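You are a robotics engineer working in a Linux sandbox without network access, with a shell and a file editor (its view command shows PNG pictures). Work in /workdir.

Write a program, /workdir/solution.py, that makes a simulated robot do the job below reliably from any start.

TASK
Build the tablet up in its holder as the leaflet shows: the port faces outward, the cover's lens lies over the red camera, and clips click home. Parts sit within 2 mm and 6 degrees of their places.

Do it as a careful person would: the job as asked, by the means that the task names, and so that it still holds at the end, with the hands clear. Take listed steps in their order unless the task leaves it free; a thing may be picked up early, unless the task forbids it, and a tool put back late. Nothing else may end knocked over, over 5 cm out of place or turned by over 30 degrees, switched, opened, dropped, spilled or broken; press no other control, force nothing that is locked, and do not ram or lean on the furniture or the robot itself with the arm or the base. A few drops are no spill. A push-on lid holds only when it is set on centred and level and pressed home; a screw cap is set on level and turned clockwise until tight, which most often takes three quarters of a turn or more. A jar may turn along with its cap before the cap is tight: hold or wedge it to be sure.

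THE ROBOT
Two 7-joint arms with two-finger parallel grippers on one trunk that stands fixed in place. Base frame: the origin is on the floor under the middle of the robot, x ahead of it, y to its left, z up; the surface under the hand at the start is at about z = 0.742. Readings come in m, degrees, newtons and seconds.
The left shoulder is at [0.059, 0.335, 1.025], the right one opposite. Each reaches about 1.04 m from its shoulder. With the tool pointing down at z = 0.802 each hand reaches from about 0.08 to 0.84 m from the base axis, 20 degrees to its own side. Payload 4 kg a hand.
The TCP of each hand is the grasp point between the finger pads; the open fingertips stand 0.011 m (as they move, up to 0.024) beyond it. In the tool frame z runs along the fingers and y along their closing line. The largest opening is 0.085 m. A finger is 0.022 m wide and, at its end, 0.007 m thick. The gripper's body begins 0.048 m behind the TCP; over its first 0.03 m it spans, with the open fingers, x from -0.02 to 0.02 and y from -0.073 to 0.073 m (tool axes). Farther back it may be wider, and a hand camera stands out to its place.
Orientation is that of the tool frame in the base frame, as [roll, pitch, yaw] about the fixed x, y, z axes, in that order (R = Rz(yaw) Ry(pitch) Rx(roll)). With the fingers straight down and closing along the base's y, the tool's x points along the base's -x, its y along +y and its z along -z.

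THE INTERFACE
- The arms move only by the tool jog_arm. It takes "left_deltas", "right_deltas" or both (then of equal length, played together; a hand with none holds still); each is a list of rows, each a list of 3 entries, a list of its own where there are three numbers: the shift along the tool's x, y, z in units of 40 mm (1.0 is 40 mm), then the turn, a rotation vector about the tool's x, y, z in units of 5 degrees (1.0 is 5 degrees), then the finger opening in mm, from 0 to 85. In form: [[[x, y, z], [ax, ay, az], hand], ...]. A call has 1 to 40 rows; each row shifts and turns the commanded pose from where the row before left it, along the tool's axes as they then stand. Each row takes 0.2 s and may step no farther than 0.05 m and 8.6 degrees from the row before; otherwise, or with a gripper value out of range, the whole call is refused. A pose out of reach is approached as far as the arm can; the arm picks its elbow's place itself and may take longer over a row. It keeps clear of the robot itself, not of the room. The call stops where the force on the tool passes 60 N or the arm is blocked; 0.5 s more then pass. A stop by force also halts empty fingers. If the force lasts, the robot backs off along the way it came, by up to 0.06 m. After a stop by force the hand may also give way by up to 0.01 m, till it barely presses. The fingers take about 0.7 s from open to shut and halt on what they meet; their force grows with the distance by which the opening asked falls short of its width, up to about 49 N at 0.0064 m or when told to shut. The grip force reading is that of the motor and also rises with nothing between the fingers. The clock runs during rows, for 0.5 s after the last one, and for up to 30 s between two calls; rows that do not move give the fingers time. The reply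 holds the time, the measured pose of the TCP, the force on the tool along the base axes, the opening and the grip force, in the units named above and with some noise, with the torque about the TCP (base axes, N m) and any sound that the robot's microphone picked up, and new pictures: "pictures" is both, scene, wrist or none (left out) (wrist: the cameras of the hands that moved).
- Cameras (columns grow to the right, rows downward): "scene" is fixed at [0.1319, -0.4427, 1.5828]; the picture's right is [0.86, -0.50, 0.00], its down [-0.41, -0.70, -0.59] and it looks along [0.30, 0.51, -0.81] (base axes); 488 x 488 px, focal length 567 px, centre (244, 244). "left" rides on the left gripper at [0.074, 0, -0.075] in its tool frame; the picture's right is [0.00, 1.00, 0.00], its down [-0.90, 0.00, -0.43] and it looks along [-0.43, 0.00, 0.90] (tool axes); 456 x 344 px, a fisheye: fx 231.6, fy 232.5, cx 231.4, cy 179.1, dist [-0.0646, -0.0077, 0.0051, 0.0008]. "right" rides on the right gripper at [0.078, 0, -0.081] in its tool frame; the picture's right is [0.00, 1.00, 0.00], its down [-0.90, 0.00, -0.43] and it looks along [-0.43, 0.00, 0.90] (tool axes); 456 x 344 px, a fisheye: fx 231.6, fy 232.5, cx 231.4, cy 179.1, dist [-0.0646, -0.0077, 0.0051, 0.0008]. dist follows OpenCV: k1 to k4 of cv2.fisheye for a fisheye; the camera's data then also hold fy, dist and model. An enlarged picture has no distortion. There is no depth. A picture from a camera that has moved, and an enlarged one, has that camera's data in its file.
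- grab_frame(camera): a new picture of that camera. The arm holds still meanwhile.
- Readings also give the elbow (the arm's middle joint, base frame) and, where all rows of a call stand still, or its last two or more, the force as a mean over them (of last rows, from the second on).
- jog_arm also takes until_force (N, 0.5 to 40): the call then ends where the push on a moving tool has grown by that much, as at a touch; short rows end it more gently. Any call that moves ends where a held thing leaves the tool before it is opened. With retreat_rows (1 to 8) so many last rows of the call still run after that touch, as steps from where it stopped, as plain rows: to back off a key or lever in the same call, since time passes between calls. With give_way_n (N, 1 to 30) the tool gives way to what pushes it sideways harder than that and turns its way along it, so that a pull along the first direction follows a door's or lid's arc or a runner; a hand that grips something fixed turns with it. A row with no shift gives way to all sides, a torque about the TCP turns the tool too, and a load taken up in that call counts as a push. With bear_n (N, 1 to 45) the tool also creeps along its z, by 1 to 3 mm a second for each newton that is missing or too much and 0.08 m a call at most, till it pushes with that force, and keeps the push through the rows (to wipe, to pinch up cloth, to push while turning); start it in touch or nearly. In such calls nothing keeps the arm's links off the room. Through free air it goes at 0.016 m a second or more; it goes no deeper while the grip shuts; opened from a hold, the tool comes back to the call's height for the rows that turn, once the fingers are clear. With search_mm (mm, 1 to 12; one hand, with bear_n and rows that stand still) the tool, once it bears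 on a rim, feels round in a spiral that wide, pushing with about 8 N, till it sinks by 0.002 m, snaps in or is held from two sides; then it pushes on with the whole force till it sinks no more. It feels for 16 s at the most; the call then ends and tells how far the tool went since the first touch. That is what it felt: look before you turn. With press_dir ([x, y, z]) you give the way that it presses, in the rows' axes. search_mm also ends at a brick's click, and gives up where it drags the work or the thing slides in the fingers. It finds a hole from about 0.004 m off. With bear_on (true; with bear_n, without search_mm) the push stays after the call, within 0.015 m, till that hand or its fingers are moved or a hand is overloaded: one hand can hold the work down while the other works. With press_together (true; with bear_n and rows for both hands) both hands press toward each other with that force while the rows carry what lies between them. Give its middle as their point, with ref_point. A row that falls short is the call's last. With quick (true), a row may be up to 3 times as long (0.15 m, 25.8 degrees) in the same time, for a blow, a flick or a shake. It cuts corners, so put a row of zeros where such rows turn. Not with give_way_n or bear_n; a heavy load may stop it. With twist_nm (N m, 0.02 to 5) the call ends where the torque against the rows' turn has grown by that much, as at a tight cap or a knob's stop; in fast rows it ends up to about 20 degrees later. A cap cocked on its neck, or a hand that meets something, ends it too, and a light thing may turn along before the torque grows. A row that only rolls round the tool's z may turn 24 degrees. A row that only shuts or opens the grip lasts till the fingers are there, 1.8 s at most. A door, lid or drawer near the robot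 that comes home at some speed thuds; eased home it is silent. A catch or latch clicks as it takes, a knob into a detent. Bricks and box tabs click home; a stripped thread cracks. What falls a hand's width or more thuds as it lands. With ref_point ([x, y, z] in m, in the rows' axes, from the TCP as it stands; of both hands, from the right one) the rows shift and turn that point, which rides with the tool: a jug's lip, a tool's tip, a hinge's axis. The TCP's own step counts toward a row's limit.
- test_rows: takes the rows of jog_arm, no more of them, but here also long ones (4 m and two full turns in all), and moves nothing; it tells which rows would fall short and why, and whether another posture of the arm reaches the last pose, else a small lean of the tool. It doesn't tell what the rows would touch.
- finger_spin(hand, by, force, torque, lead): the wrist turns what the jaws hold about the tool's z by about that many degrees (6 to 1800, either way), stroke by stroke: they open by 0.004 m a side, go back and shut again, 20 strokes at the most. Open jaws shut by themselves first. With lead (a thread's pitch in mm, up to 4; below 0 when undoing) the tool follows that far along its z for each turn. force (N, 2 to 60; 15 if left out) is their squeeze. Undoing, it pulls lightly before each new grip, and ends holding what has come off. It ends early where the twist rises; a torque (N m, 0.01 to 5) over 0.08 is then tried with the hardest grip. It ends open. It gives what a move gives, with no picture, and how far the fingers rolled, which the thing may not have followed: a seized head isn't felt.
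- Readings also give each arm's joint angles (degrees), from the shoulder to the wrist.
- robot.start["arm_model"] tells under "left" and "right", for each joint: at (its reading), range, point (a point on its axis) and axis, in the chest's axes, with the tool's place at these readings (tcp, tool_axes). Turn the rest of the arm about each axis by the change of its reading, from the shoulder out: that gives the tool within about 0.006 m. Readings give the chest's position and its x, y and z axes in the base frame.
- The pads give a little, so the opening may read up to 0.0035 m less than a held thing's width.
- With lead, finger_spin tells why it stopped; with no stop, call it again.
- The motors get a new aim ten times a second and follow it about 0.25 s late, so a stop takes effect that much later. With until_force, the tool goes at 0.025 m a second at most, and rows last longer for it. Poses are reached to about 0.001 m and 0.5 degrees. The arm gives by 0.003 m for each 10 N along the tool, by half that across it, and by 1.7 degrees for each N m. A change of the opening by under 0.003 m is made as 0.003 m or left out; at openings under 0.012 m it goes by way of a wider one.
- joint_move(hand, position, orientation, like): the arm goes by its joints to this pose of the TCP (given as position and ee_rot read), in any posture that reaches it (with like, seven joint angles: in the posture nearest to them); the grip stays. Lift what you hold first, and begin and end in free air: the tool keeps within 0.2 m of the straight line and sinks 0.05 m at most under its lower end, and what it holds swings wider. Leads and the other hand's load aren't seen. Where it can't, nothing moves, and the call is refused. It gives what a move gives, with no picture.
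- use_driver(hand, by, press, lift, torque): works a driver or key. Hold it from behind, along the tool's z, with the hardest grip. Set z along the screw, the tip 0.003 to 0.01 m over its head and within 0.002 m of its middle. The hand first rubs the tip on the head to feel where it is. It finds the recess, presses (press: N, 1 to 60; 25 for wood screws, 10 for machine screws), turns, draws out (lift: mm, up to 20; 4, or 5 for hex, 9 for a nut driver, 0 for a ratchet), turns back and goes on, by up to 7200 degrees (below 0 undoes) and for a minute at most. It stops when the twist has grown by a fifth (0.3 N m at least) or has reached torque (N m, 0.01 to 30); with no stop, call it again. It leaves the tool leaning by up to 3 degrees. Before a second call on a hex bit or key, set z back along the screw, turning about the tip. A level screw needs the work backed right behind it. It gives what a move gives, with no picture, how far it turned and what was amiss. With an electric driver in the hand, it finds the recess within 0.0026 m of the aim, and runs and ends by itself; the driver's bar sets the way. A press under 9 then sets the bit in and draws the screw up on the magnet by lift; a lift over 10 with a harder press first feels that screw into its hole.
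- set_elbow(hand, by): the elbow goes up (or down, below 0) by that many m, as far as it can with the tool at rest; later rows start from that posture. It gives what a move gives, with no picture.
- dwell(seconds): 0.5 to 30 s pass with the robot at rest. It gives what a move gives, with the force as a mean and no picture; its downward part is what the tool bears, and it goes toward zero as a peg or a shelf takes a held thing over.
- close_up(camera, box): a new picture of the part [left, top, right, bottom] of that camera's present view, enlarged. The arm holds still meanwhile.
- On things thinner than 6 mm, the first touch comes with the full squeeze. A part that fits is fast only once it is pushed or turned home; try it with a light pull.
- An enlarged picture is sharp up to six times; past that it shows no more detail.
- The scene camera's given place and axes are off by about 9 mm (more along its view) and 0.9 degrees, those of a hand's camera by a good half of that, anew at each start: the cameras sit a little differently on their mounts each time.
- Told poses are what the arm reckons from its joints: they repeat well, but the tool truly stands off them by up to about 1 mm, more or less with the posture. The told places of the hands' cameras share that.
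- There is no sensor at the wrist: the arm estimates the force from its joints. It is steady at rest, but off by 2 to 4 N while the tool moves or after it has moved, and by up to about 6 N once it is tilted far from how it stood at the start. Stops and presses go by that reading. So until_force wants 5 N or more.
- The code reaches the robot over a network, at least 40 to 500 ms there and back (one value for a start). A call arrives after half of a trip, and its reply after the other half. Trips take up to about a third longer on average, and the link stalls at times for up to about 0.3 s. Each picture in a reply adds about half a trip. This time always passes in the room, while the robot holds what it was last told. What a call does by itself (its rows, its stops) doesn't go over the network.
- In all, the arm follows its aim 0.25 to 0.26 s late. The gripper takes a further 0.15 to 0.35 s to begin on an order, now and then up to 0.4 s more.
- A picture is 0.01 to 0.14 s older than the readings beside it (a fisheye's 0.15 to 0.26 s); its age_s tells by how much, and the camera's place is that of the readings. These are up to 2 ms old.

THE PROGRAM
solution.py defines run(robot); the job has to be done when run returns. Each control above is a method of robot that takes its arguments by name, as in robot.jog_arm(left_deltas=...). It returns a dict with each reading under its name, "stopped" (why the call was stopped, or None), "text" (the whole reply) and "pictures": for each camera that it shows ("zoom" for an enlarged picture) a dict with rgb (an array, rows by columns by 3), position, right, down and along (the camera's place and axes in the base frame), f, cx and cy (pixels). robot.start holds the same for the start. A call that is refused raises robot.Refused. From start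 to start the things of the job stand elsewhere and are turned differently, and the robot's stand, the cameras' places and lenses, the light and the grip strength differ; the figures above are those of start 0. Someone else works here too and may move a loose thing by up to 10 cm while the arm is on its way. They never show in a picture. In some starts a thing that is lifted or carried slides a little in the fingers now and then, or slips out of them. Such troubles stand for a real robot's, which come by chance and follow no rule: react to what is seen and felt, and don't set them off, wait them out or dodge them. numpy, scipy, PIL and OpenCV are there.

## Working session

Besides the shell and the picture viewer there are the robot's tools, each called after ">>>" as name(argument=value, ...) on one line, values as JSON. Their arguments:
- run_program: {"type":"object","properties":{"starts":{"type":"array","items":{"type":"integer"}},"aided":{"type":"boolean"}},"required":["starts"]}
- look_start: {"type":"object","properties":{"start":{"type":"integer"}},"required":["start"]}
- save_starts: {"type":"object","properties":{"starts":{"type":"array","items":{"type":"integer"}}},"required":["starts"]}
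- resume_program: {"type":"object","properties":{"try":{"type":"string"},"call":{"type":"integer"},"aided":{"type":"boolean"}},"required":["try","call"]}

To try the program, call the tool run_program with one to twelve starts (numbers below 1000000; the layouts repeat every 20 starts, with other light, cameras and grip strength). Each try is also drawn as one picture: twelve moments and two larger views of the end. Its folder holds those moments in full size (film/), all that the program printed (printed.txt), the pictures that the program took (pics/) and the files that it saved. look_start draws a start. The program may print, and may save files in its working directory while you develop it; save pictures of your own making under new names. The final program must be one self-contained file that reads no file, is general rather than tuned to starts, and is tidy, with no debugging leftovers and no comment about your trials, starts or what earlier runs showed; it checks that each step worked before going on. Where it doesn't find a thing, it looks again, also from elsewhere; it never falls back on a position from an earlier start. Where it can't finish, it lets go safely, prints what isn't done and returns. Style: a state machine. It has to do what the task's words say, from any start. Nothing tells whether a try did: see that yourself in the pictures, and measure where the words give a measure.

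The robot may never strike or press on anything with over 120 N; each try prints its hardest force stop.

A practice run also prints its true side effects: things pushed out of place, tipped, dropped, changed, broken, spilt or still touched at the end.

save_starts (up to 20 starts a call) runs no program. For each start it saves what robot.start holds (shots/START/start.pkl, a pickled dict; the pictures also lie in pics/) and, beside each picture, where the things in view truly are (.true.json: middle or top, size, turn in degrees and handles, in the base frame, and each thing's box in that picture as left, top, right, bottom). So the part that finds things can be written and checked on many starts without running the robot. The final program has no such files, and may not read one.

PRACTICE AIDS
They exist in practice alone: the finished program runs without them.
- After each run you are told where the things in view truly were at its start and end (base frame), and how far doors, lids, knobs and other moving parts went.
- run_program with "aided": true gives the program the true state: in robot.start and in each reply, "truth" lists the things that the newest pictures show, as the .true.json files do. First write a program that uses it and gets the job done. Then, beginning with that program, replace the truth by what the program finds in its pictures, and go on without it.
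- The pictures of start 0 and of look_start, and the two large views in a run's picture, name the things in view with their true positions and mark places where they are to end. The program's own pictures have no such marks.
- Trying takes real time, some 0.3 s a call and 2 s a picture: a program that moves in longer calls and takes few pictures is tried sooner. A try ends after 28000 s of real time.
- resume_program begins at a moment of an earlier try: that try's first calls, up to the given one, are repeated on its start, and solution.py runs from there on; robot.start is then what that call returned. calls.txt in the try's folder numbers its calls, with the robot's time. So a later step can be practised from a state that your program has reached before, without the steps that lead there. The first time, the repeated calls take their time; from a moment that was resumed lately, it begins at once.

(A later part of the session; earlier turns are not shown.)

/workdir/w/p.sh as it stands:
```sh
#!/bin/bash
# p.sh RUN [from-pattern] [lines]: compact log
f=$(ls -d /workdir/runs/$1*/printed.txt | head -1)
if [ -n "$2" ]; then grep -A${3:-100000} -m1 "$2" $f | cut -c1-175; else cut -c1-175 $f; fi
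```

```bash
cd /workdir && w/p.sh 020_start3 "FIND port" 330 | grep -v pinpoint
```

```text
FIND port board [call 188, 421 s, cpu 77]
     #47 fit_freely PORT q=0.85 [419.58  60.34 742.14] yaw 127.7 tilt 0.1 d [ 0.17 -0.06 -0.03 -0.01 -0.05 -0.15]
APPROACH port board [call 190, 434 s, cpu 78]
     #48 fit_freely PORT q=0.71 [419.56  60.32 741.5 ] yaw 127.7 tilt 0.5 d [-0.01  0.03 -0.64  0.37 -0.32 -0.07]
     #49 fit_freely PORT q=0.79 [419.71  60.28 742.32] yaw 128.3 tilt 2.9 d [-0.12 -0.1   0.82 -1.6  -2.42  0.63]
     #50 fit_freely PORT q=0.80 [419.52  60.39 741.88] yaw 127.7 tilt 1.4 d [ 0.2   0.08 -0.44  0.08  1.44 -0.65]
PICK port board [call 196, 452 s, cpu 80]
     grip left hand [425.59  64.94 769.09] yaw -142 rel [ 0.   -7.5  26.76  0.    0.   90.  ] w 17.5 room 2.1 bite 1.5 True cost 0.67 expo 0
     feel 766.0 tips 742.1 rel [0.51 0.66 5.19] [-0.2, -0.1, 2.8]
     fingers 12.5 -> 17.3, 30 N [-0.1, 0.5, 0.4]
CARRY port board [call 202, 464 s, cpu 80]
SEAT port board [call 203, 471 s, cpu 80]
     #51 fit PORT q=0.80 [553.69 -44.93 766.05] yaw -90.0 tilt 1.2 d [ 0.15  0.51  0.08  0.9  -0.31 -0.16]
     #52 fit built q=0.82 [520.4   39.81 753.96] yaw -90.2 tilt 0.0 d [-0.05  0.38 -0.01  0.    0.   -0.05]
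     feel 780.3 tips 756.2 rel [ 0.21 -0.3   5.8 ] [0.0, -0.3, 3.0]
     fingers 21.0 -> 21.2, 0 N [0.8, -1.0, 1.0]
CHECK port board [call 209, 481 s, cpu 80]
     #53 fit_freely PORT q=0.44 [551.44 -45.61 753.96] yaw -89.9 tilt 0.0 d [ 0.06 -1.6  -0.01 -0.01 -0.02  0.92]
port board, check: it is not seen in its place
RECOVER port board [call 211, 483 s, cpu 81]
FIND port board [call 211, 483 s, cpu 81]
     #54 fit_freely PORT q=0.51 [551.09 -45.75 753.97] yaw -90.2 tilt 0.1 d [ 0.17 -1.69 -0.02 -0.02 -0.1   0.62]
     leads [(553.0, -46.0, 754.0, -88), (567.0, -46.0, 754.0, 0), (495.0, -96.0, 742.0, 104)]
     #55 fit_freely PORT q=0.49 [551.5  -45.81 753.98] yaw -89.9 tilt 0.1 d [ 0.22 -1.49 -0.01 -0.02 -0.06  0.89]
     #56 fit_freely PORT q=0.59 [552.4  -45.   753.96] yaw -90.2 tilt 0.2 d [-0.13 -0.62 -0.    0.02  0.18  0.66]
APPROACH port board [call 219, 498 s, cpu 85]
     #57 fit_freely PORT q=0.61 [552.94 -45.08 754.34] yaw -90.1 tilt 0.4 d [ 0.08  0.54  0.38 -0.18  0.17  0.07]
     #58 fit_freely PORT q=0.32 [552.77 -45.38 754.26] yaw -90.2 tilt 0.1 d [ 0.3  -0.17 -0.08  0.05 -0.04 -0.14]
port board, approach: it is no longer where it was seen
RECOVER port board [call 223, 508 s, cpu 87]
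FIND port board [call 224, 510 s, cpu 87]
     #59 fit_freely PORT q=0.70 [552.68 -44.9  753.97] yaw -89.8 tilt 0.2 d [ 0.09 -0.5   0.01  0.05  0.18  0.99]
APPROACH port board [call 226, 515 s, cpu 89]
     #60 fit_freely PORT q=0.71 [552.58 -44.78 753.33] yaw -89.8 tilt 2.8 d [-0.12 -0.1  -0.64 -2.14  1.67  0.07]
PICK port board [call 228, 519 s, cpu 90]
     grip left hand [552.58 -44.78 780.61] yaw 90 rel [  0.     0.    27.28   0.     0.   180.  ] w 23.0 room 0.4 bite 0.8 True cost 2.73 expo 0
     feel 778.7 tips 755.2 rel [ 0.42 -0.22  4.84] [2.2, 2.0, 4.4]
     fingers 18.0 -> 22.0, 23 N [1.4, -1.0, 4.7]
CARRY port board [call 234, 531 s, cpu 90]
SEAT port board [call 235, 532 s, cpu 90]
     #61 fit PORT q=0.83 [553.03 -44.25 765.9 ] yaw -90.1 tilt 0.2 d [-1.4   0.24 -0.02  0.09 -0.17  0.09]
     #62 fit built q=0.67 [520.16  40.27 754.  ] yaw -90.2 tilt 0.0 d [-0.51  0.14  0.04 -0.01 -0.   -0.  ]
     feel 782.8 tips 758.9 rel [ 0.46 -0.48  6.26] [1.2, 1.4, 2.7]
     fingers 26.5 -> 25.9, 0 N [1.0, 0.5, -0.2]
CHECK port board [call 241, 542 s, cpu 91]
     #63 fit_freely PORT q=0.93 [553.28 -46.09 753.99] yaw -89.3 tilt 0.1 d [ 0.04  0.49  0.02  0.08 -0.07 -0.94]
     #64 fit built q=0.76 [520.28  40.29 753.97] yaw -90.3 tilt 0.0 d [-0.53  0.26  0.   -0.   -0.   -0.12]
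     offset port board [ 1.21  0.42  0.02  0.08 -0.06  1.01]
PRESS port board [call 243, 544 s, cpu 91]
     feel 786.1 tips 762.2 rel [-0.18 -0.36  8.46] [2.0, 0.4, 3.6]
     bear 10 z 785.9 [-0.7, 1.9, 10.4]
     feel 784.4 tips 760.5 rel [0.12 0.24 6.76] [0.2, 0.0, -1.2]
CHOOSE port board [call 251, 558 s, cpu 91]
     leads [(374.0, -149.0, 742.0, 0), (494.0, -96.0, 742.0, 0), (305.0, -17.0, 742.0, 0), (726.0, 135.0, 742.0, 0), (338.0, -245.0, 742.0, 0)]
FIND vibration motor [call 251, 558 s, cpu 92]
     #65 fit_freely MOTOR q=0.99 [ 374.24 -149.48  742.17] yaw 3.4 tilt 0.3 d [-0.06 -0.19 -0.   -0.28  0.    0.54]
APPROACH vibration motor [call 255, 572 s, cpu 95]
     #66 fit_freely MOTOR q=0.87 [ 374.32 -149.47  742.26] yaw 2.9 tilt 0.6 d [ 0.08  0.    0.09 -0.31 -0.08 -0.58]
PICK vibration motor [call 257, 581 s, cpu 100]
     grip right hand [ 374.32 -149.47  769.11] yaw 3 rel [ 0.    0.   26.85  0.    0.   90.  ] w 12.6 room 2.7 bite 1.8 True cost -0.57 expo 0
     feel 766.1 tips 742.1 rel [0.08 0.67 5.79] [-1.0, -1.0, 1.6]
     fingers 7.6 -> 12.4, 30 N [-0.7, -1.9, -1.2]
CARRY vibration motor [call 265, 598 s, cpu 100]
SEAT vibration motor [call 266, 600 s, cpu 100]
     #67 fit MOTOR q=0.98 [525.39 -40.77 766.12] yaw -90.0 tilt 0.2 d [ 0.09  0.65 -0.04 -0.06 -0.06 -0.  ]
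     #68 fit built q=0.70 [520.4   39.83 753.89] yaw -89.9 tilt 0.0 d [-0.13  0.27 -0.03 -0.01  0.01  0.03]
     feel 780.7 tips 756.6 rel [0.21 0.04 5.83] [3.3, -2.6, 2.6]
     fingers 16.1 -> 16.4, 0 N [3.8, -2.3, 0.3]
CHECK vibration motor [call 272, 609 s, cpu 100]
     #69 fit_freely MOTOR q=0.93 [525.48 -40.67 753.92] yaw 7.0 tilt 0.3 d [ 0.33  0.1  -0.   -0.04 -0.3  -0.91]
     #70 fit built q=0.81 [519.87  39.77 753.9 ] yaw -90.0 tilt 0.0 d [-0.06 -0.26 -0.03 -0.    0.01 -0.02]
     offset vibration motor [-0.56  0.6   0.04  0.22 -0.26 96.97]
PRESS vibration motor [call 274, 612 s, cpu 101]
     feel 783.8 tips 759.9 rel [0.14 0.39 6.  ] [0.6, -2.5, 2.2]
CHOOSE vibration motor [call 278, 620 s, cpu 101]
     leads [(442.0, -178.0, 742.0, -90), (529.0, 430.0, 742.0, 0), (546.0, 432.0, 742.0, 0), (520.0, 390.0, 742.0, 0), (332.0, 365.0, 742.0, 0)]
FIND main board [call 278, 620 s, cpu 112]
     #71 fit_freely BOARD q=0.83 [ 439.97 -175.2   749.42] yaw -89.9 tilt 1.1 d [-0.22 -0.04  1.3   0.96 -0.43 -0.02]
APPROACH main board [call 280, 636 s, cpu 119]
     #72 fit_freely BOARD q=0.81 [ 440.02 -175.26  749.46] yaw -89.9 tilt 0.4 d [ 0.06  0.05  0.04 -0.58  0.21  0.  ]
PICK main board [call 282, 646 s, cpu 120]
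     grip right hand [ 440.02 -175.26  771.83] yaw -90 rel [ 0.    0.   22.38  0.    0.    0.  ] w 30.0 room 6.3 bite 1.5 True cost 0.38 expo 0
     feel None tips 749.3 rel [0.08 0.16 0.27] [-1.1, -2.2, -2.1]
     fingers 28.0 -> 30.1, 18 N [1.0, -1.8, -1.1]
CARRY main board [call 288, 656 s, cpu 120]
SEAT main board [call 289, 659 s, cpu 120]
     #73 fit BOARD q=0.53 [559.54  40.18 765.87] yaw -89.9 tilt 0.6 d [-0.37 -0.23 -0.02  0.51 -0.27  0.06]
     #74 fit_freely BOARD q=0.54 [559.54  40.13 765.79] yaw -89.9 tilt 1.4 d [-0.33 -0.22 -0.1   1.3  -0.41 -0.65]
     #75 fit built q=0.67 [519.83  39.77 753.87] yaw -90.0 tilt 0.0 d [-0.07 -0.29 -0.05  0.03  0.02 -0.02]
     feel 780.0 tips 756.6 rel [-0.03  0.25 10.05] [-0.4, -2.5, 2.2]
     fingers 33.5 -> 33.1, 0 N [0.2, -2.3, 0.3]
CHECK main board [call 295, 669 s, cpu 121]
     #76 fit_freely BOARD q=0.66 [559.74  39.99 754.78] yaw -89.9 tilt 1.3 d [-0.26 -0.22  0.85  1.26 -0.17 -0.07]
     #77 fit built q=0.73 [520.52  39.78 753.98] yaw -90.0 tilt 0.0 d [-0.08  0.4   0.06 -0.02 -0.01  0.02]
     offset main board [-0.17  0.21  0.81  1.28 -0.16  0.01]
PRESS main board [call 297, 672 s, cpu 128]
     feel 782.4 tips 758.5 rel [-0.23  0.18  6.6 ] [1.1, -1.9, 0.2]
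CHOOSE main board [call 301, 686 s, cpu 128]
     leads [(262.0, -57.0, 742.0, 163), (450.0, -93.0, 742.0, 27), (588.0, 176.0, 742.0, 0), (353.0, 2.0, 742.0, 54), (602.0, 177.0, 742.0, 95)]
FIND modem [call 301, 686 s, cpu 130]
     #78 fit_freely MODEM q=0.90 [262.01 -56.65 742.08] yaw 169.6 tilt 0.1 d [-0.11 -0.   -0.05 -0.04  0.05  0.26]
APPROACH modem [call 303, 693 s, cpu 131]
     #79 fit_freely MODEM q=1.00 [262.08 -56.58 740.19] yaw 169.5 tilt 0.0 d [-0.06 -0.08 -1.88 -0.   -0.04 -0.09]
PICK modem [call 305, 696 s, cpu 132]
     grip right hand [262.08 -56.58 765.33] yaw -10 rel [ 0.    0.   25.14  0.    0.   -0.  ] w 13.0 room 1.0 bite 2.0 True cost -0.60 expo 0
     feel 766.3 tips 742.3 rel [-0.28 -0.02  8.07] [1.3, -3.6, 2.2]
     fingers 8.0 -> 12.8, 28 N [1.7, -2.7, -1.0]
CARRY modem [call 311, 708 s, cpu 132]
SEAT modem [call 312, 712 s, cpu 132]
     #80 fit MODEM q=0.88 [564.05   8.48 767.58] yaw -90.0 tilt 0.3 d [ 0.06 -0.5   0.04 -0.    0.05  0.04]
     #81 fit built q=0.66 [520.63  39.75 753.95] yaw -90.0 tilt 0.0 d [-0.04  0.5   0.03  0.   -0.02 -0.04]
     feel 783.8 tips 759.7 rel [-0.13  0.4   7.76] [0.0, -2.4, -0.4]
     fingers 16.5 -> 16.0, 0 N [0.0, -3.8, -2.9]
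CHECK modem [call 318, 721 s, cpu 133]
     #82 fit_freely MODEM q=1.00 [565.26   9.05 755.95] yaw 90.1 tilt 0.4 d [ 0.1   0.1   0.02  0.41  0.02 -0.38]
     #83 fit built q=0.76 [520.92  39.79 753.97] yaw -90.0 tilt 0.0 d [-0.09  0.79  0.05  0.   -0.01 -0.04]
     offset modem [  -0.27   -0.15   -0.03    0.02   -0.65 -179.92]
PRESS modem [call 320, 723 s, cpu 133]
     feel 786.3 tips 762.4 rel [0.16 0.27 7.7 ] [0.1, -2.5, 2.5]
   [324] heard: snap snap
     bear 15 z 784.8 [-3.4, -6.3, 15.6]
CHOOSE modem [call 326, 734 s, cpu 133]
     leads [(493.0, -96.0, 742.0, 14), (326.0, 418.0, 742.0, 95), (301.0, -14.0, 742.0, 136), (337.0, -241.0, 742.0, 109), (727.0, 136.0, 742.0, 81)]
FIND card reader [call 326, 734 s, cpu 135]
     #84 fit_freely READER q=1.00 [492.95 -95.77 742.1 ] yaw 13.1 tilt 0.1 d [-0.17 -0.05 -0.02  0.   -0.07 -0.92]
APPROACH card reader [call 329, 743 s, cpu 136]
     #85 fit_freely READER q=1.00 [492.93 -95.71 742.46] yaw 13.1 tilt 0.0 d [-0.01  0.06  0.35 -0.03  0.09  0.01]
PICK card reader [call 331, 747 s, cpu 138]
     grip right hand [492.93 -95.71 767.6 ] yaw 13 rel [ 0.    0.   25.14  0.    0.    0.  ] w 13.0 room 1.0 bite 2.0 True cost -0.45 expo 0
     feel 766.1 tips 742.1 rel [0.47 0.01 5.61] [2.7, -1.0, 1.9]
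     fingers 8.0 -> 13.1, 28 N [2.0, -1.3, -0.5]
CARRY card reader [call 337, 760 s, cpu 138]
SEAT card reader [call 338, 764 s, cpu 138]
     #86 fit READER q=0.99 [564.88  70.47 767.03] yaw -89.9 tilt 0.8 d [ 0.64 -0.4   0.08 -0.06 -0.55  0.01]
     #87 fit built q=0.69 [521.17  40.5  753.93] yaw -89.9 tilt 0.0 d [-0.8   1.05  0.01 -0.   -0.    0.04]
     feel 782.6 tips 758.5 rel [0.66 0.45 7.92] [-0.5, -3.5, 2.8]
     fingers 16.5 -> 16.0, 0 N [0.5, -2.6, -0.3]
CHECK card reader [call 344, 773 s, cpu 138]
     #88 fit_freely READER q=1.00 [566.22  71.68 755.96] yaw 89.8 tilt 0.0 d [-0.    0.07  0.04  0.01  0.02 -0.63]
     #89 fit built q=0.68 [520.59  40.59 753.89] yaw -89.9 tilt 0.0 d [-0.89  0.47 -0.03 -0.01 -0.01  0.08]
     offset card reader [  0.     1.18   0.08  -0.02   0.01 179.71]
PRESS card reader [call 346, 775 s, cpu 139]
     feel 786.4 tips 762.5 rel [0.69 0.77 7.8 ] [-0.8, -1.1, 3.5]
     bear 15 z 785.8 [-3.5, -4.1, 14.6]
     bear 30 z 785.5 [-9.3, -9.2, 30.8]
   [352] heard: snap snap
     bear 45 z 784.5 [-15.7, -14.8, 45.9]
CHOOSE card reader [call 354, 791 s, cpu 139]
     leads [(391.0, -197.0, 742.0, 148), (584.0, 176.0, 742.0, 0), (374.0, -81.0, 742.0, 157), (441.0, 338.0, 742.0, 0), (587.0, 339.0, 742.0, 0)]
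FIND shield can [call 354, 791 s, cpu 143]
     #90 fit_freely SHIELD q=0.81 [ 392.01 -197.5   742.07] yaw 147.1 tilt 0.3 d [-0.02  0.1  -0.06  0.24 -0.1  -1.2 ]
APPROACH shield can [call 356, 799 s, cpu 144]
     #91 fit_freely SHIELD q=0.91 [ 392.04 -197.4   741.65] yaw 146.8 tilt 0.5 d [ 0.02 -0.11 -0.42  0.24 -0.11 -0.27]
PICK shield can [call 358, 803 s, cpu 146]
     grip right hand [ 392.04 -197.4   766.12] yaw -33 rel [ 0.    0.   24.48  0.    0.   -0.  ] w 17.0 room 0.4 bite 2.6 True cost -0.99 expo 0
     feel 765.9 tips 742.0 rel [0.36 0.2  6.38] [0.8, -1.0, 1.8]
     fingers 12.0 -> 16.7, 29 N [-0.9, -2.6, -1.5]
CARRY shield can [call 364, 815 s, cpu 146]
SEAT shield can [call 365, 818 s, cpu 146]
     #92 fit SHIELD q=1.00 [562.57  39.22 767.49] yaw -90.7 tilt 0.4 d [-0.26 -0.23  0.13 -0.22 -0.08 -0.57]
     #93 fit built q=0.65 [521.41  39.99 753.96] yaw -90.3 tilt 0.0 d [-0.28  1.28  0.03  0.01 -0.01 -0.31]
     feel 781.8 tips 757.7 rel [0.39 0.59 7.79] [0.6, 0.0, 4.2]
     fingers 20.5 -> 20.9, 0 N [1.8, -0.1, 0.7]
CHECK shield can [call 371, 827 s, cpu 146]
     #94 fit_freely SHIELD q=0.99 [564.19  39.62 755.86] yaw 90.4 tilt 0.1 d [-0.1  -0.16 -0.06 -0.04 -0.12 -0.51]
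     #95 fit built q=0.76 [521.44  40.24 753.97] yaw -89.9 tilt 0.0 d [-0.53  1.32  0.04  0.01 -0.    0.06]
     offset shield can [   0.68    0.74   -0.11   -0.19    0.05 -179.71]
PRESS shield can [call 373, 829 s, cpu 146]
     feel 786.0 tips 762.1 rel [0.37 0.08 7.6 ] [-0.8, -4.9, 2.8]
     bear 15 z 785.6 [-4.5, -7.9, 15.5]
   [378] heard: snap snap
     bear 30 z 784.2 [-7.8, -9.9, 29.2]
CHOOSE shield can [call 380, 842 s, cpu 147]
     leads [(594.0, -128.0, 742.0, 162), (686.0, -232.0, 742.0, -94), (412.0, -305.0, 742.0, 179), (380.0, -305.0, 742.0, -175), (301.0, -289.0, 742.0, 179)]
FIND left battery [call 380, 842 s, cpu 153]
     #96 fit_freely BATTERY q=0.97 [ 593.   -127.14  741.81] yaw 162.1 tilt 1.1 d [-0.27  0.21  2.68 -1.02 -0.34  0.42]
APPROACH left battery [call 382, 852 s, cpu 157]
     #97 fit_freely BATTERY q=0.80 [ 593.12 -127.21  742.34] yaw 162.1 tilt 0.9 d [-0.13  0.02  0.53  0.16  0.41 -0.05]
PICK left battery [call 384, 859 s, cpu 157]
     grip right hand [ 587.4  -144.91  765.56] yaw -108 rel [ 0.   18.6  23.23  0.    0.   90.  ] w 48.0 room 2.1 bite 2.4 True cost 0.36 expo 0
     feel 762.0 tips 742.0 rel [0.6  0.01 5.55] [-0.8, -0.3, 4.8]
     fingers 43.0 -> 48.1, 29 N [-1.1, -0.7, -0.2]
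CARRY left battery [call 390, 871 s, cpu 157]
SEAT left battery [call 391, 875 s, cpu 157]
     #98 fit BATTERY q=0.99 [502.85  72.86 765.39] yaw -90.1 tilt 0.4 d [ 0.33  0.14  0.15 -0.08 -0.33  0.16]
     #99 fit built q=0.47 [520.75  40.16 753.97] yaw -90.1 tilt 0.0 d [-0.46  0.63  0.05 -0.01 -0.   -0.11]
     feel 777.7 tips 756.6 rel [0.66 0.27 6.44] [1.2, -1.9, 2.9]
     fingers 51.5 -> 52.0, 0 N [1.5, -1.8, 1.0]
CHECK left battery [call 397, 884 s, cpu 158]
     #100 fit_freely BATTERY q=0.87 [503.4   73.24 753.95] yaw -90.2 tilt 0.9 d [-0.16  0.25  3.03 -0.87  0.31  0.31]
     #101 fit built q=0.64 [520.91  40.35 753.98] yaw -90.0 tilt 0.0 d [-0.64  0.79  0.06 -0.01 -0.   -0.07]
     offset left battery [ 0.12  0.46 -0.03 -0.86  0.32 -0.11]
PRESS left battery [call 399, 887 s, cpu 161]
     feel 783.6 tips 759.7 rel [-0.01  0.3   5.8 ] [-0.7, -2.6, 2.1]
CHOOSE left battery [call 403, 899 s, cpu 161]
FIND right battery [call 403, 899 s, cpu 161]
     #102 fit_freely BATTERY q=0.97 [ 689.01 -230.43  740.37] yaw -96.0 tilt 1.4 d [ 0.33  0.14  1.24  1.36  0.4  -0.65]
     leads [(688.0, -231.0, 742.0, -94), (695.0, -200.0, 742.0, 173)]
     #103 fit_freely BATTERY q=0.96 [ 688.92 -230.6   740.48] yaw -96.1 tilt 1.3 d [ 0.02 -0.33  1.36  1.2   0.41  0.41]
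     #104 fit_freely BATTERY q=0.77 [ 689.02 -230.85  739.31] yaw -96.2 tilt 0.2 d [-0.14 -0.05  0.19 -0.08  0.21  0.22]
     #105 fit_freely BATTERY q=0.32 [ 383.9 -305.7  758.3] yaw -179.8 tilt 10.7 d [  0.13   0.11   7.18 -10.59  -1.76  -0.45]
SURVEY right battery [call 413, 927 s, cpu 177]
     leads [(688.0, -231.0, 742.0, -94), (484.0, 135.0, 754.0, 0), (556.0, -41.0, 754.0, 87), (414.0, -291.0, 742.0, 179), (414.0, -300.0, 742.0, 173)]
FIND right battery [call 438, 977 s, cpu 188]
     #106 fit_freely BATTERY q=0.99 [ 688.76 -230.7   739.43] yaw -96.3 tilt 0.1 d [ 0.15 -0.19  0.27 -0.01 -0.06  0.16]
APPROACH right battery [call 441, 994 s, cpu 191]
     #107 fit_freely BATTERY q=0.99 [ 688.87 -230.73  739.45] yaw -96.3 tilt 0.1 d [ 0.02  0.11  0.02 -0.01  0.   -0.01]
PICK right battery [call 443, 1000 s, cpu 192]
     grip right hand [ 670.38 -228.68  762.68] yaw -6 rel [  0.   -18.6   23.23   0.     0.    90.  ] w 48.0 room 2.1 bite 2.4 True cost 1.05 expo 16
     feel 760.3 tips 740.2 rel [0.02 0.38 6.73] [-0.1, -3.5, 2.0]
     fingers 43.0 -> 48.1, 32 N [-0.2, -1.3, -2.8]
CARRY right battery [call 450, 1013 s, cpu 192]
SEAT right battery [call 451, 1016 s, cpu 192]
     #108 fit BATTERY q=0.89 [502.21   6.99 764.14] yaw -89.9 tilt 0.1 d [ 0.06  0.57 -0.71  0.18 -0.01  0.05]
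     #109 fit built q=0.53 [521.29  40.22 753.88] yaw -90.0 tilt 0.0 d [-0.52  1.17 -0.05 -0.02  0.01 -0.02]
     feel 777.5 tips 756.4 rel [ 0.   -0.16  6.43] [2.3, -5.4, 1.3]
     fingers 51.5 -> 52.0, 0 N [2.4, -3.4, -1.8]
CHECK right battery [call 457, 1025 s, cpu 192]
     #110 fit_freely BATTERY q=0.86 [502.76   7.09 754.29] yaw -89.9 tilt 1.7 d [ 0.07  0.41  3.36 -0.5   1.63  0.52]
     #111 fit built q=0.65 [521.04  40.18 754.  ] yaw -90.0 tilt 0.0 d [-0.47  0.91  0.08 -0.01 -0.   -0.07]
     offset right battery [ 0.1  -0.25  0.28 -0.48  1.64  0.1 ]
PRESS right battery [call 459, 1027 s, cpu 196]
     feel 783.8 tips 759.9 rel [0.06 0.1  6.  ] [0.7, -2.3, 0.8]
CHOOSE right battery [call 463, 1040 s, cpu 196]
     leads [(301.0, -14.0, 742.0, 43), (337.0, -241.0, 742.0, 14), (689.0, 176.0, 742.0, 72), (724.0, 234.0, 742.0, 72), (727.0, -65.0, 742.0, 172)]
FIND left bridge [call 463, 1040 s, cpu 199]
     #112 fit_freely BRIDGE q=1.00 [301.79 -13.94 742.13] yaw 41.6 tilt 0.1 d [-0.02  0.15  0.   -0.05 -0.01  0.8 ]
APPROACH left bridge [call 465, 1046 s, cpu 200]
     #113 fit_freely BRIDGE q=0.73 [301.98 -13.71 742.86] yaw 41.5 tilt 0.1 d [ 0.3   0.04  0.74 -0.04  0.1  -0.08]
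PICK left bridge [call 467, 1050 s, cpu 202]
     grip right hand [303.64 -15.58 767.4 ] yaw -48 rel [-0.    2.5  24.53  0.    0.   90.  ] w 14.0 room 0.4 bite 2.1 True cost 0.51 expo 0
     feel 766.1 tips 742.1 rel [0.16 0.08 5.24] [-0.6, -2.4, 2.6]
     fingers 9.0 -> 14.0, 31 N [-0.9, -2.0, -0.2]
CARRY left bridge [call 473, 1062 s, cpu 202]
SEAT left bridge [call 474, 1065 s, cpu 202]
     #114 fit BRIDGE q=0.83 [542.15  72.28 767.84] yaw -89.9 tilt 0.7 d [0.34 0.36 0.06 0.72 0.   0.12]
     #115 fit built q=0.75 [520.9   40.05 753.89] yaw -90.0 tilt 0.0 d [-0.35  0.77 -0.03 -0.01 -0.   -0.01]
     feel 782.1 tips 758.0 rel [0.23 0.12 7.7 ] [-0.3, -3.9, 4.0]
     fingers 17.5 -> 18.0, 0 N [-0.1, -0.9, -0.3]
CHECK left bridge [call 480, 1074 s, cpu 202]
     #116 fit_freely BRIDGE q=1.00 [541.69  73.16 756.35] yaw 90.2 tilt 0.0 d [-0.01  0.17  0.02  0.01 -0.   -0.93]
     #117 fit built q=0.78 [520.61  40.   753.92] yaw -90.0 tilt 0.0 d [-0.29  0.49 -0.    0.    0.   -0.05]
     offset left bridge [  -0.17   -0.44    0.02   -0.     -0.01 -179.76]
PRESS left bridge [call 482, 1076 s, cpu 202]
     feel 786.0 tips 762.1 rel [-0.11  0.58  7.5 ] [-0.5, -0.5, 2.5]
   [486] heard: snap snap
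     bear 15 z 784.6 [-3.6, -4.3, 15.2]
CHOOSE left bridge [call 488, 1088 s, cpu 202]
FIND right bridge [call 488, 1088 s, cpu 202]
     #118 fit_freely BRIDGE q=1.00 [ 336.76 -239.97  742.16] yaw 15.8 tilt 0.0 d [ 0.02  0.02  0.03  0.02  0.   -0.89]
APPROACH right bridge [call 491, 1098 s, cpu 204]
     #119 fit_freely BRIDGE q=1.00 [ 336.8  -239.98  742.38] yaw 15.8 tilt 0.2 d [ 0.04 -0.02  0.22  0.18  0.03  0.06]
     #120 fit_freely BRIDGE q=1.00 [ 336.76 -240.04  743.09] yaw 15.8 tilt 0.2 d [-0.05 -0.05  0.71  0.15 -0.03 -0.02]
PICK right bridge [call 495, 1110 s, cpu 206]
     grip right hand [ 336.08 -237.63  767.62] yaw -74 rel [  0.     2.5   24.53  -0.    -0.   -90.  ] w 14.0 room 0.4 bite 2.1 True cost 0.53 expo 0
     feel 766.2 tips 742.2 rel [ 0.92 -0.07  5.11] [-1.0, -1.8, 2.7]
     fingers 9.0 -> 14.0, 33 N [0.7, 0.3, -0.6]
CARRY right bridge [call 501, 1122 s, cpu 206]
SEAT right bridge [call 502, 1127 s, cpu 206]
     #121 fit BRIDGE q=0.95 [541.12   7.34 768.09] yaw -89.8 tilt 0.6 d [-0.59 -0.71  0.08 -0.82  0.03  0.1 ]
     #122 fit built q=0.59 [521.04  40.78 753.98] yaw -90.1 tilt 0.0 d [-1.07  0.92  0.05 -0.01 -0.03 -0.16]
   [505] heard: snap snap
     feel 780.7 tips 756.6 rel [-0.98  0.34  6.15] [-4.4, -1.5, 0.4]
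     fingers 17.5 -> 18.0, 0 N [0.8, -3.3, -2.0]
CHECK right bridge [call 508, 1136 s, cpu 206]
     #123 fit_freely BRIDGE q=0.85 [541.93   7.48 756.32] yaw 89.8 tilt 0.1 d [ 0.04 -0.08 -0.01  0.06 -0.    1.13]
     #124 fit built q=0.58 [519.6   40.3  753.93] yaw -89.9 tilt 0.0 d [-0.59 -0.53  0.   -0.   -0.    0.1 ]
     offset right bridge [ -0.13   0.76  -0.01   0.     0.09 179.66]
PRESS right bridge [call 510, 1138 s, cpu 207]
     feel 784.8 tips 760.9 rel [0.26 0.28 6.3 ] [-0.6, -3.0, 2.4]
CHOOSE right bridge [call 514, 1147 s, cpu 207]
INSPECT right bridge [call 514, 1147 s, cpu 207]
     #125 fit built q=0.59 [520.7   40.36 754.01] yaw -90.1 tilt 0.0 d [-0.6   0.68  0.04 -0.01  0.    0.03]
     #126 fit built q=0.64 [520.67  40.22 754.01] yaw -90.2 tilt 0.0 d [-0.47  0.65  0.04 -0.02  0.   -0.02]
     #127 fit built q=0.66 [520.9   40.38 754.  ] yaw -90.2 tilt 0.0 d [-0.63  0.87  0.03 -0.01  0.01 -0.06]
     #128 fit SPEAKER q=0.85 [490.9  121.78 754.04] yaw -90.0 tilt 0.6 d [-0.36  0.02  0.03 -0.48  0.38  0.16]
     offset left speaker [-0.36  0.02  0.03 -0.48  0.38  0.16]
     #129 fit SPEAKER q=0.97 [490.87 -40.59 754.01] yaw -90.2 tilt 0.5 d [ 0.09  0.29  0.03 -0.49 -0.03  0.01]
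     offset right speaker [ 0.09  0.29  0.03 -0.49 -0.03  0.01]
     #130 fit LARGE_CAMERA q=0.80 [562.88 118.26 753.97] yaw -89.7 tilt 1.1 d [-0.    0.01 -0.04 -0.74  0.81  0.41]
     offset large camera [-0.    0.01 -0.04 -0.74  0.81  0.41]
     #131 fit ANTENNA q=0.88 [530.77 123.66 753.96] yaw -89.8 tilt 0.8 d [-0.33 -0.12 -0.05 -0.01  0.82  0.38]
     offset antenna [-0.33 -0.12 -0.05 -0.01  0.82  0.38]
     #132 fit SMALL_CAMERA q=0.73 [565.47 -24.27 753.96] yaw -90.0 tilt 1.8 d [-0.02 -0.17 -0.02 -1.24  1.32  0.27]
     offset small camera [-0.02 -0.17 -0.02 -1.24  1.32  0.27]
     #133 fit PORT q=0.59 [553.96 -44.56 753.96] yaw -89.9 tilt 0.5 d [-0.19  0.4  -0.02 -0.47  0.04  0.37]
     offset port board [-0.19  0.4  -0.02 -0.47  0.04  0.37]
     #134 fit MOTOR q=0.99 [525.99 -40.16 753.98] yaw -88.1 tilt 1.7 d [-0.48  0.41 -0.    1.23  1.11  2.1 ]
     offset vibration motor [-0.48  0.41 -0.    1.23  1.11  2.1 ]
     #135 fit BOARD q=0.86 [560.29  40.48 754.05] yaw -90.3 tilt 2.9 d [-0.39  0.62  0.05  2.86 -0.36 -0.09]
     offset main board [-0.39  0.62  0.05  2.86 -0.36 -0.09]
     #136 fit MODEM q=0.87 [565.99   9.19 755.98] yaw -90.5 tilt 2.0 d [-0.11  0.92 -0.01 -1.6  -1.09 -0.36]
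     offset modem [-0.11  0.92 -0.01 -1.6  -1.09 -0.36]
     #137 fit READER q=0.77 [566.34  71.66 756.01] yaw -90.3 tilt 0.7 d [-0.58  1.07  0.02  0.45  0.61 -0.15]
     offset card reader [-0.58  1.07  0.02  0.45  0.61 -0.15]
     #138 fit SHIELD q=0.76 [563.61  40.7  755.93] yaw -91.4 tilt 1.9 d [-0.62  0.94 -0.06 -0.28 -1.89 -1.25]
     offset shield can [-0.62  0.94 -0.06 -0.28 -1.89 -1.25]
     #139 fit BATTERY q=0.94 [503.16  73.24 754.01] yaw -90.1 tilt 1.2 d [ 0.04  0.39 -0.01 -1.16 -0.36  0.04]
     offset left battery [ 0.04  0.39 -0.01 -1.16 -0.36  0.04]
     #140 fit BATTERY q=0.83 [502.28   7.13 754.03] yaw -90.2 tilt 1.0 d [ 0.15 -0.29  0.02 -0.89 -0.41 -0.03]
     offset right battery [ 0.15 -0.29  0.02 -0.89 -0.41 -0.03]
```

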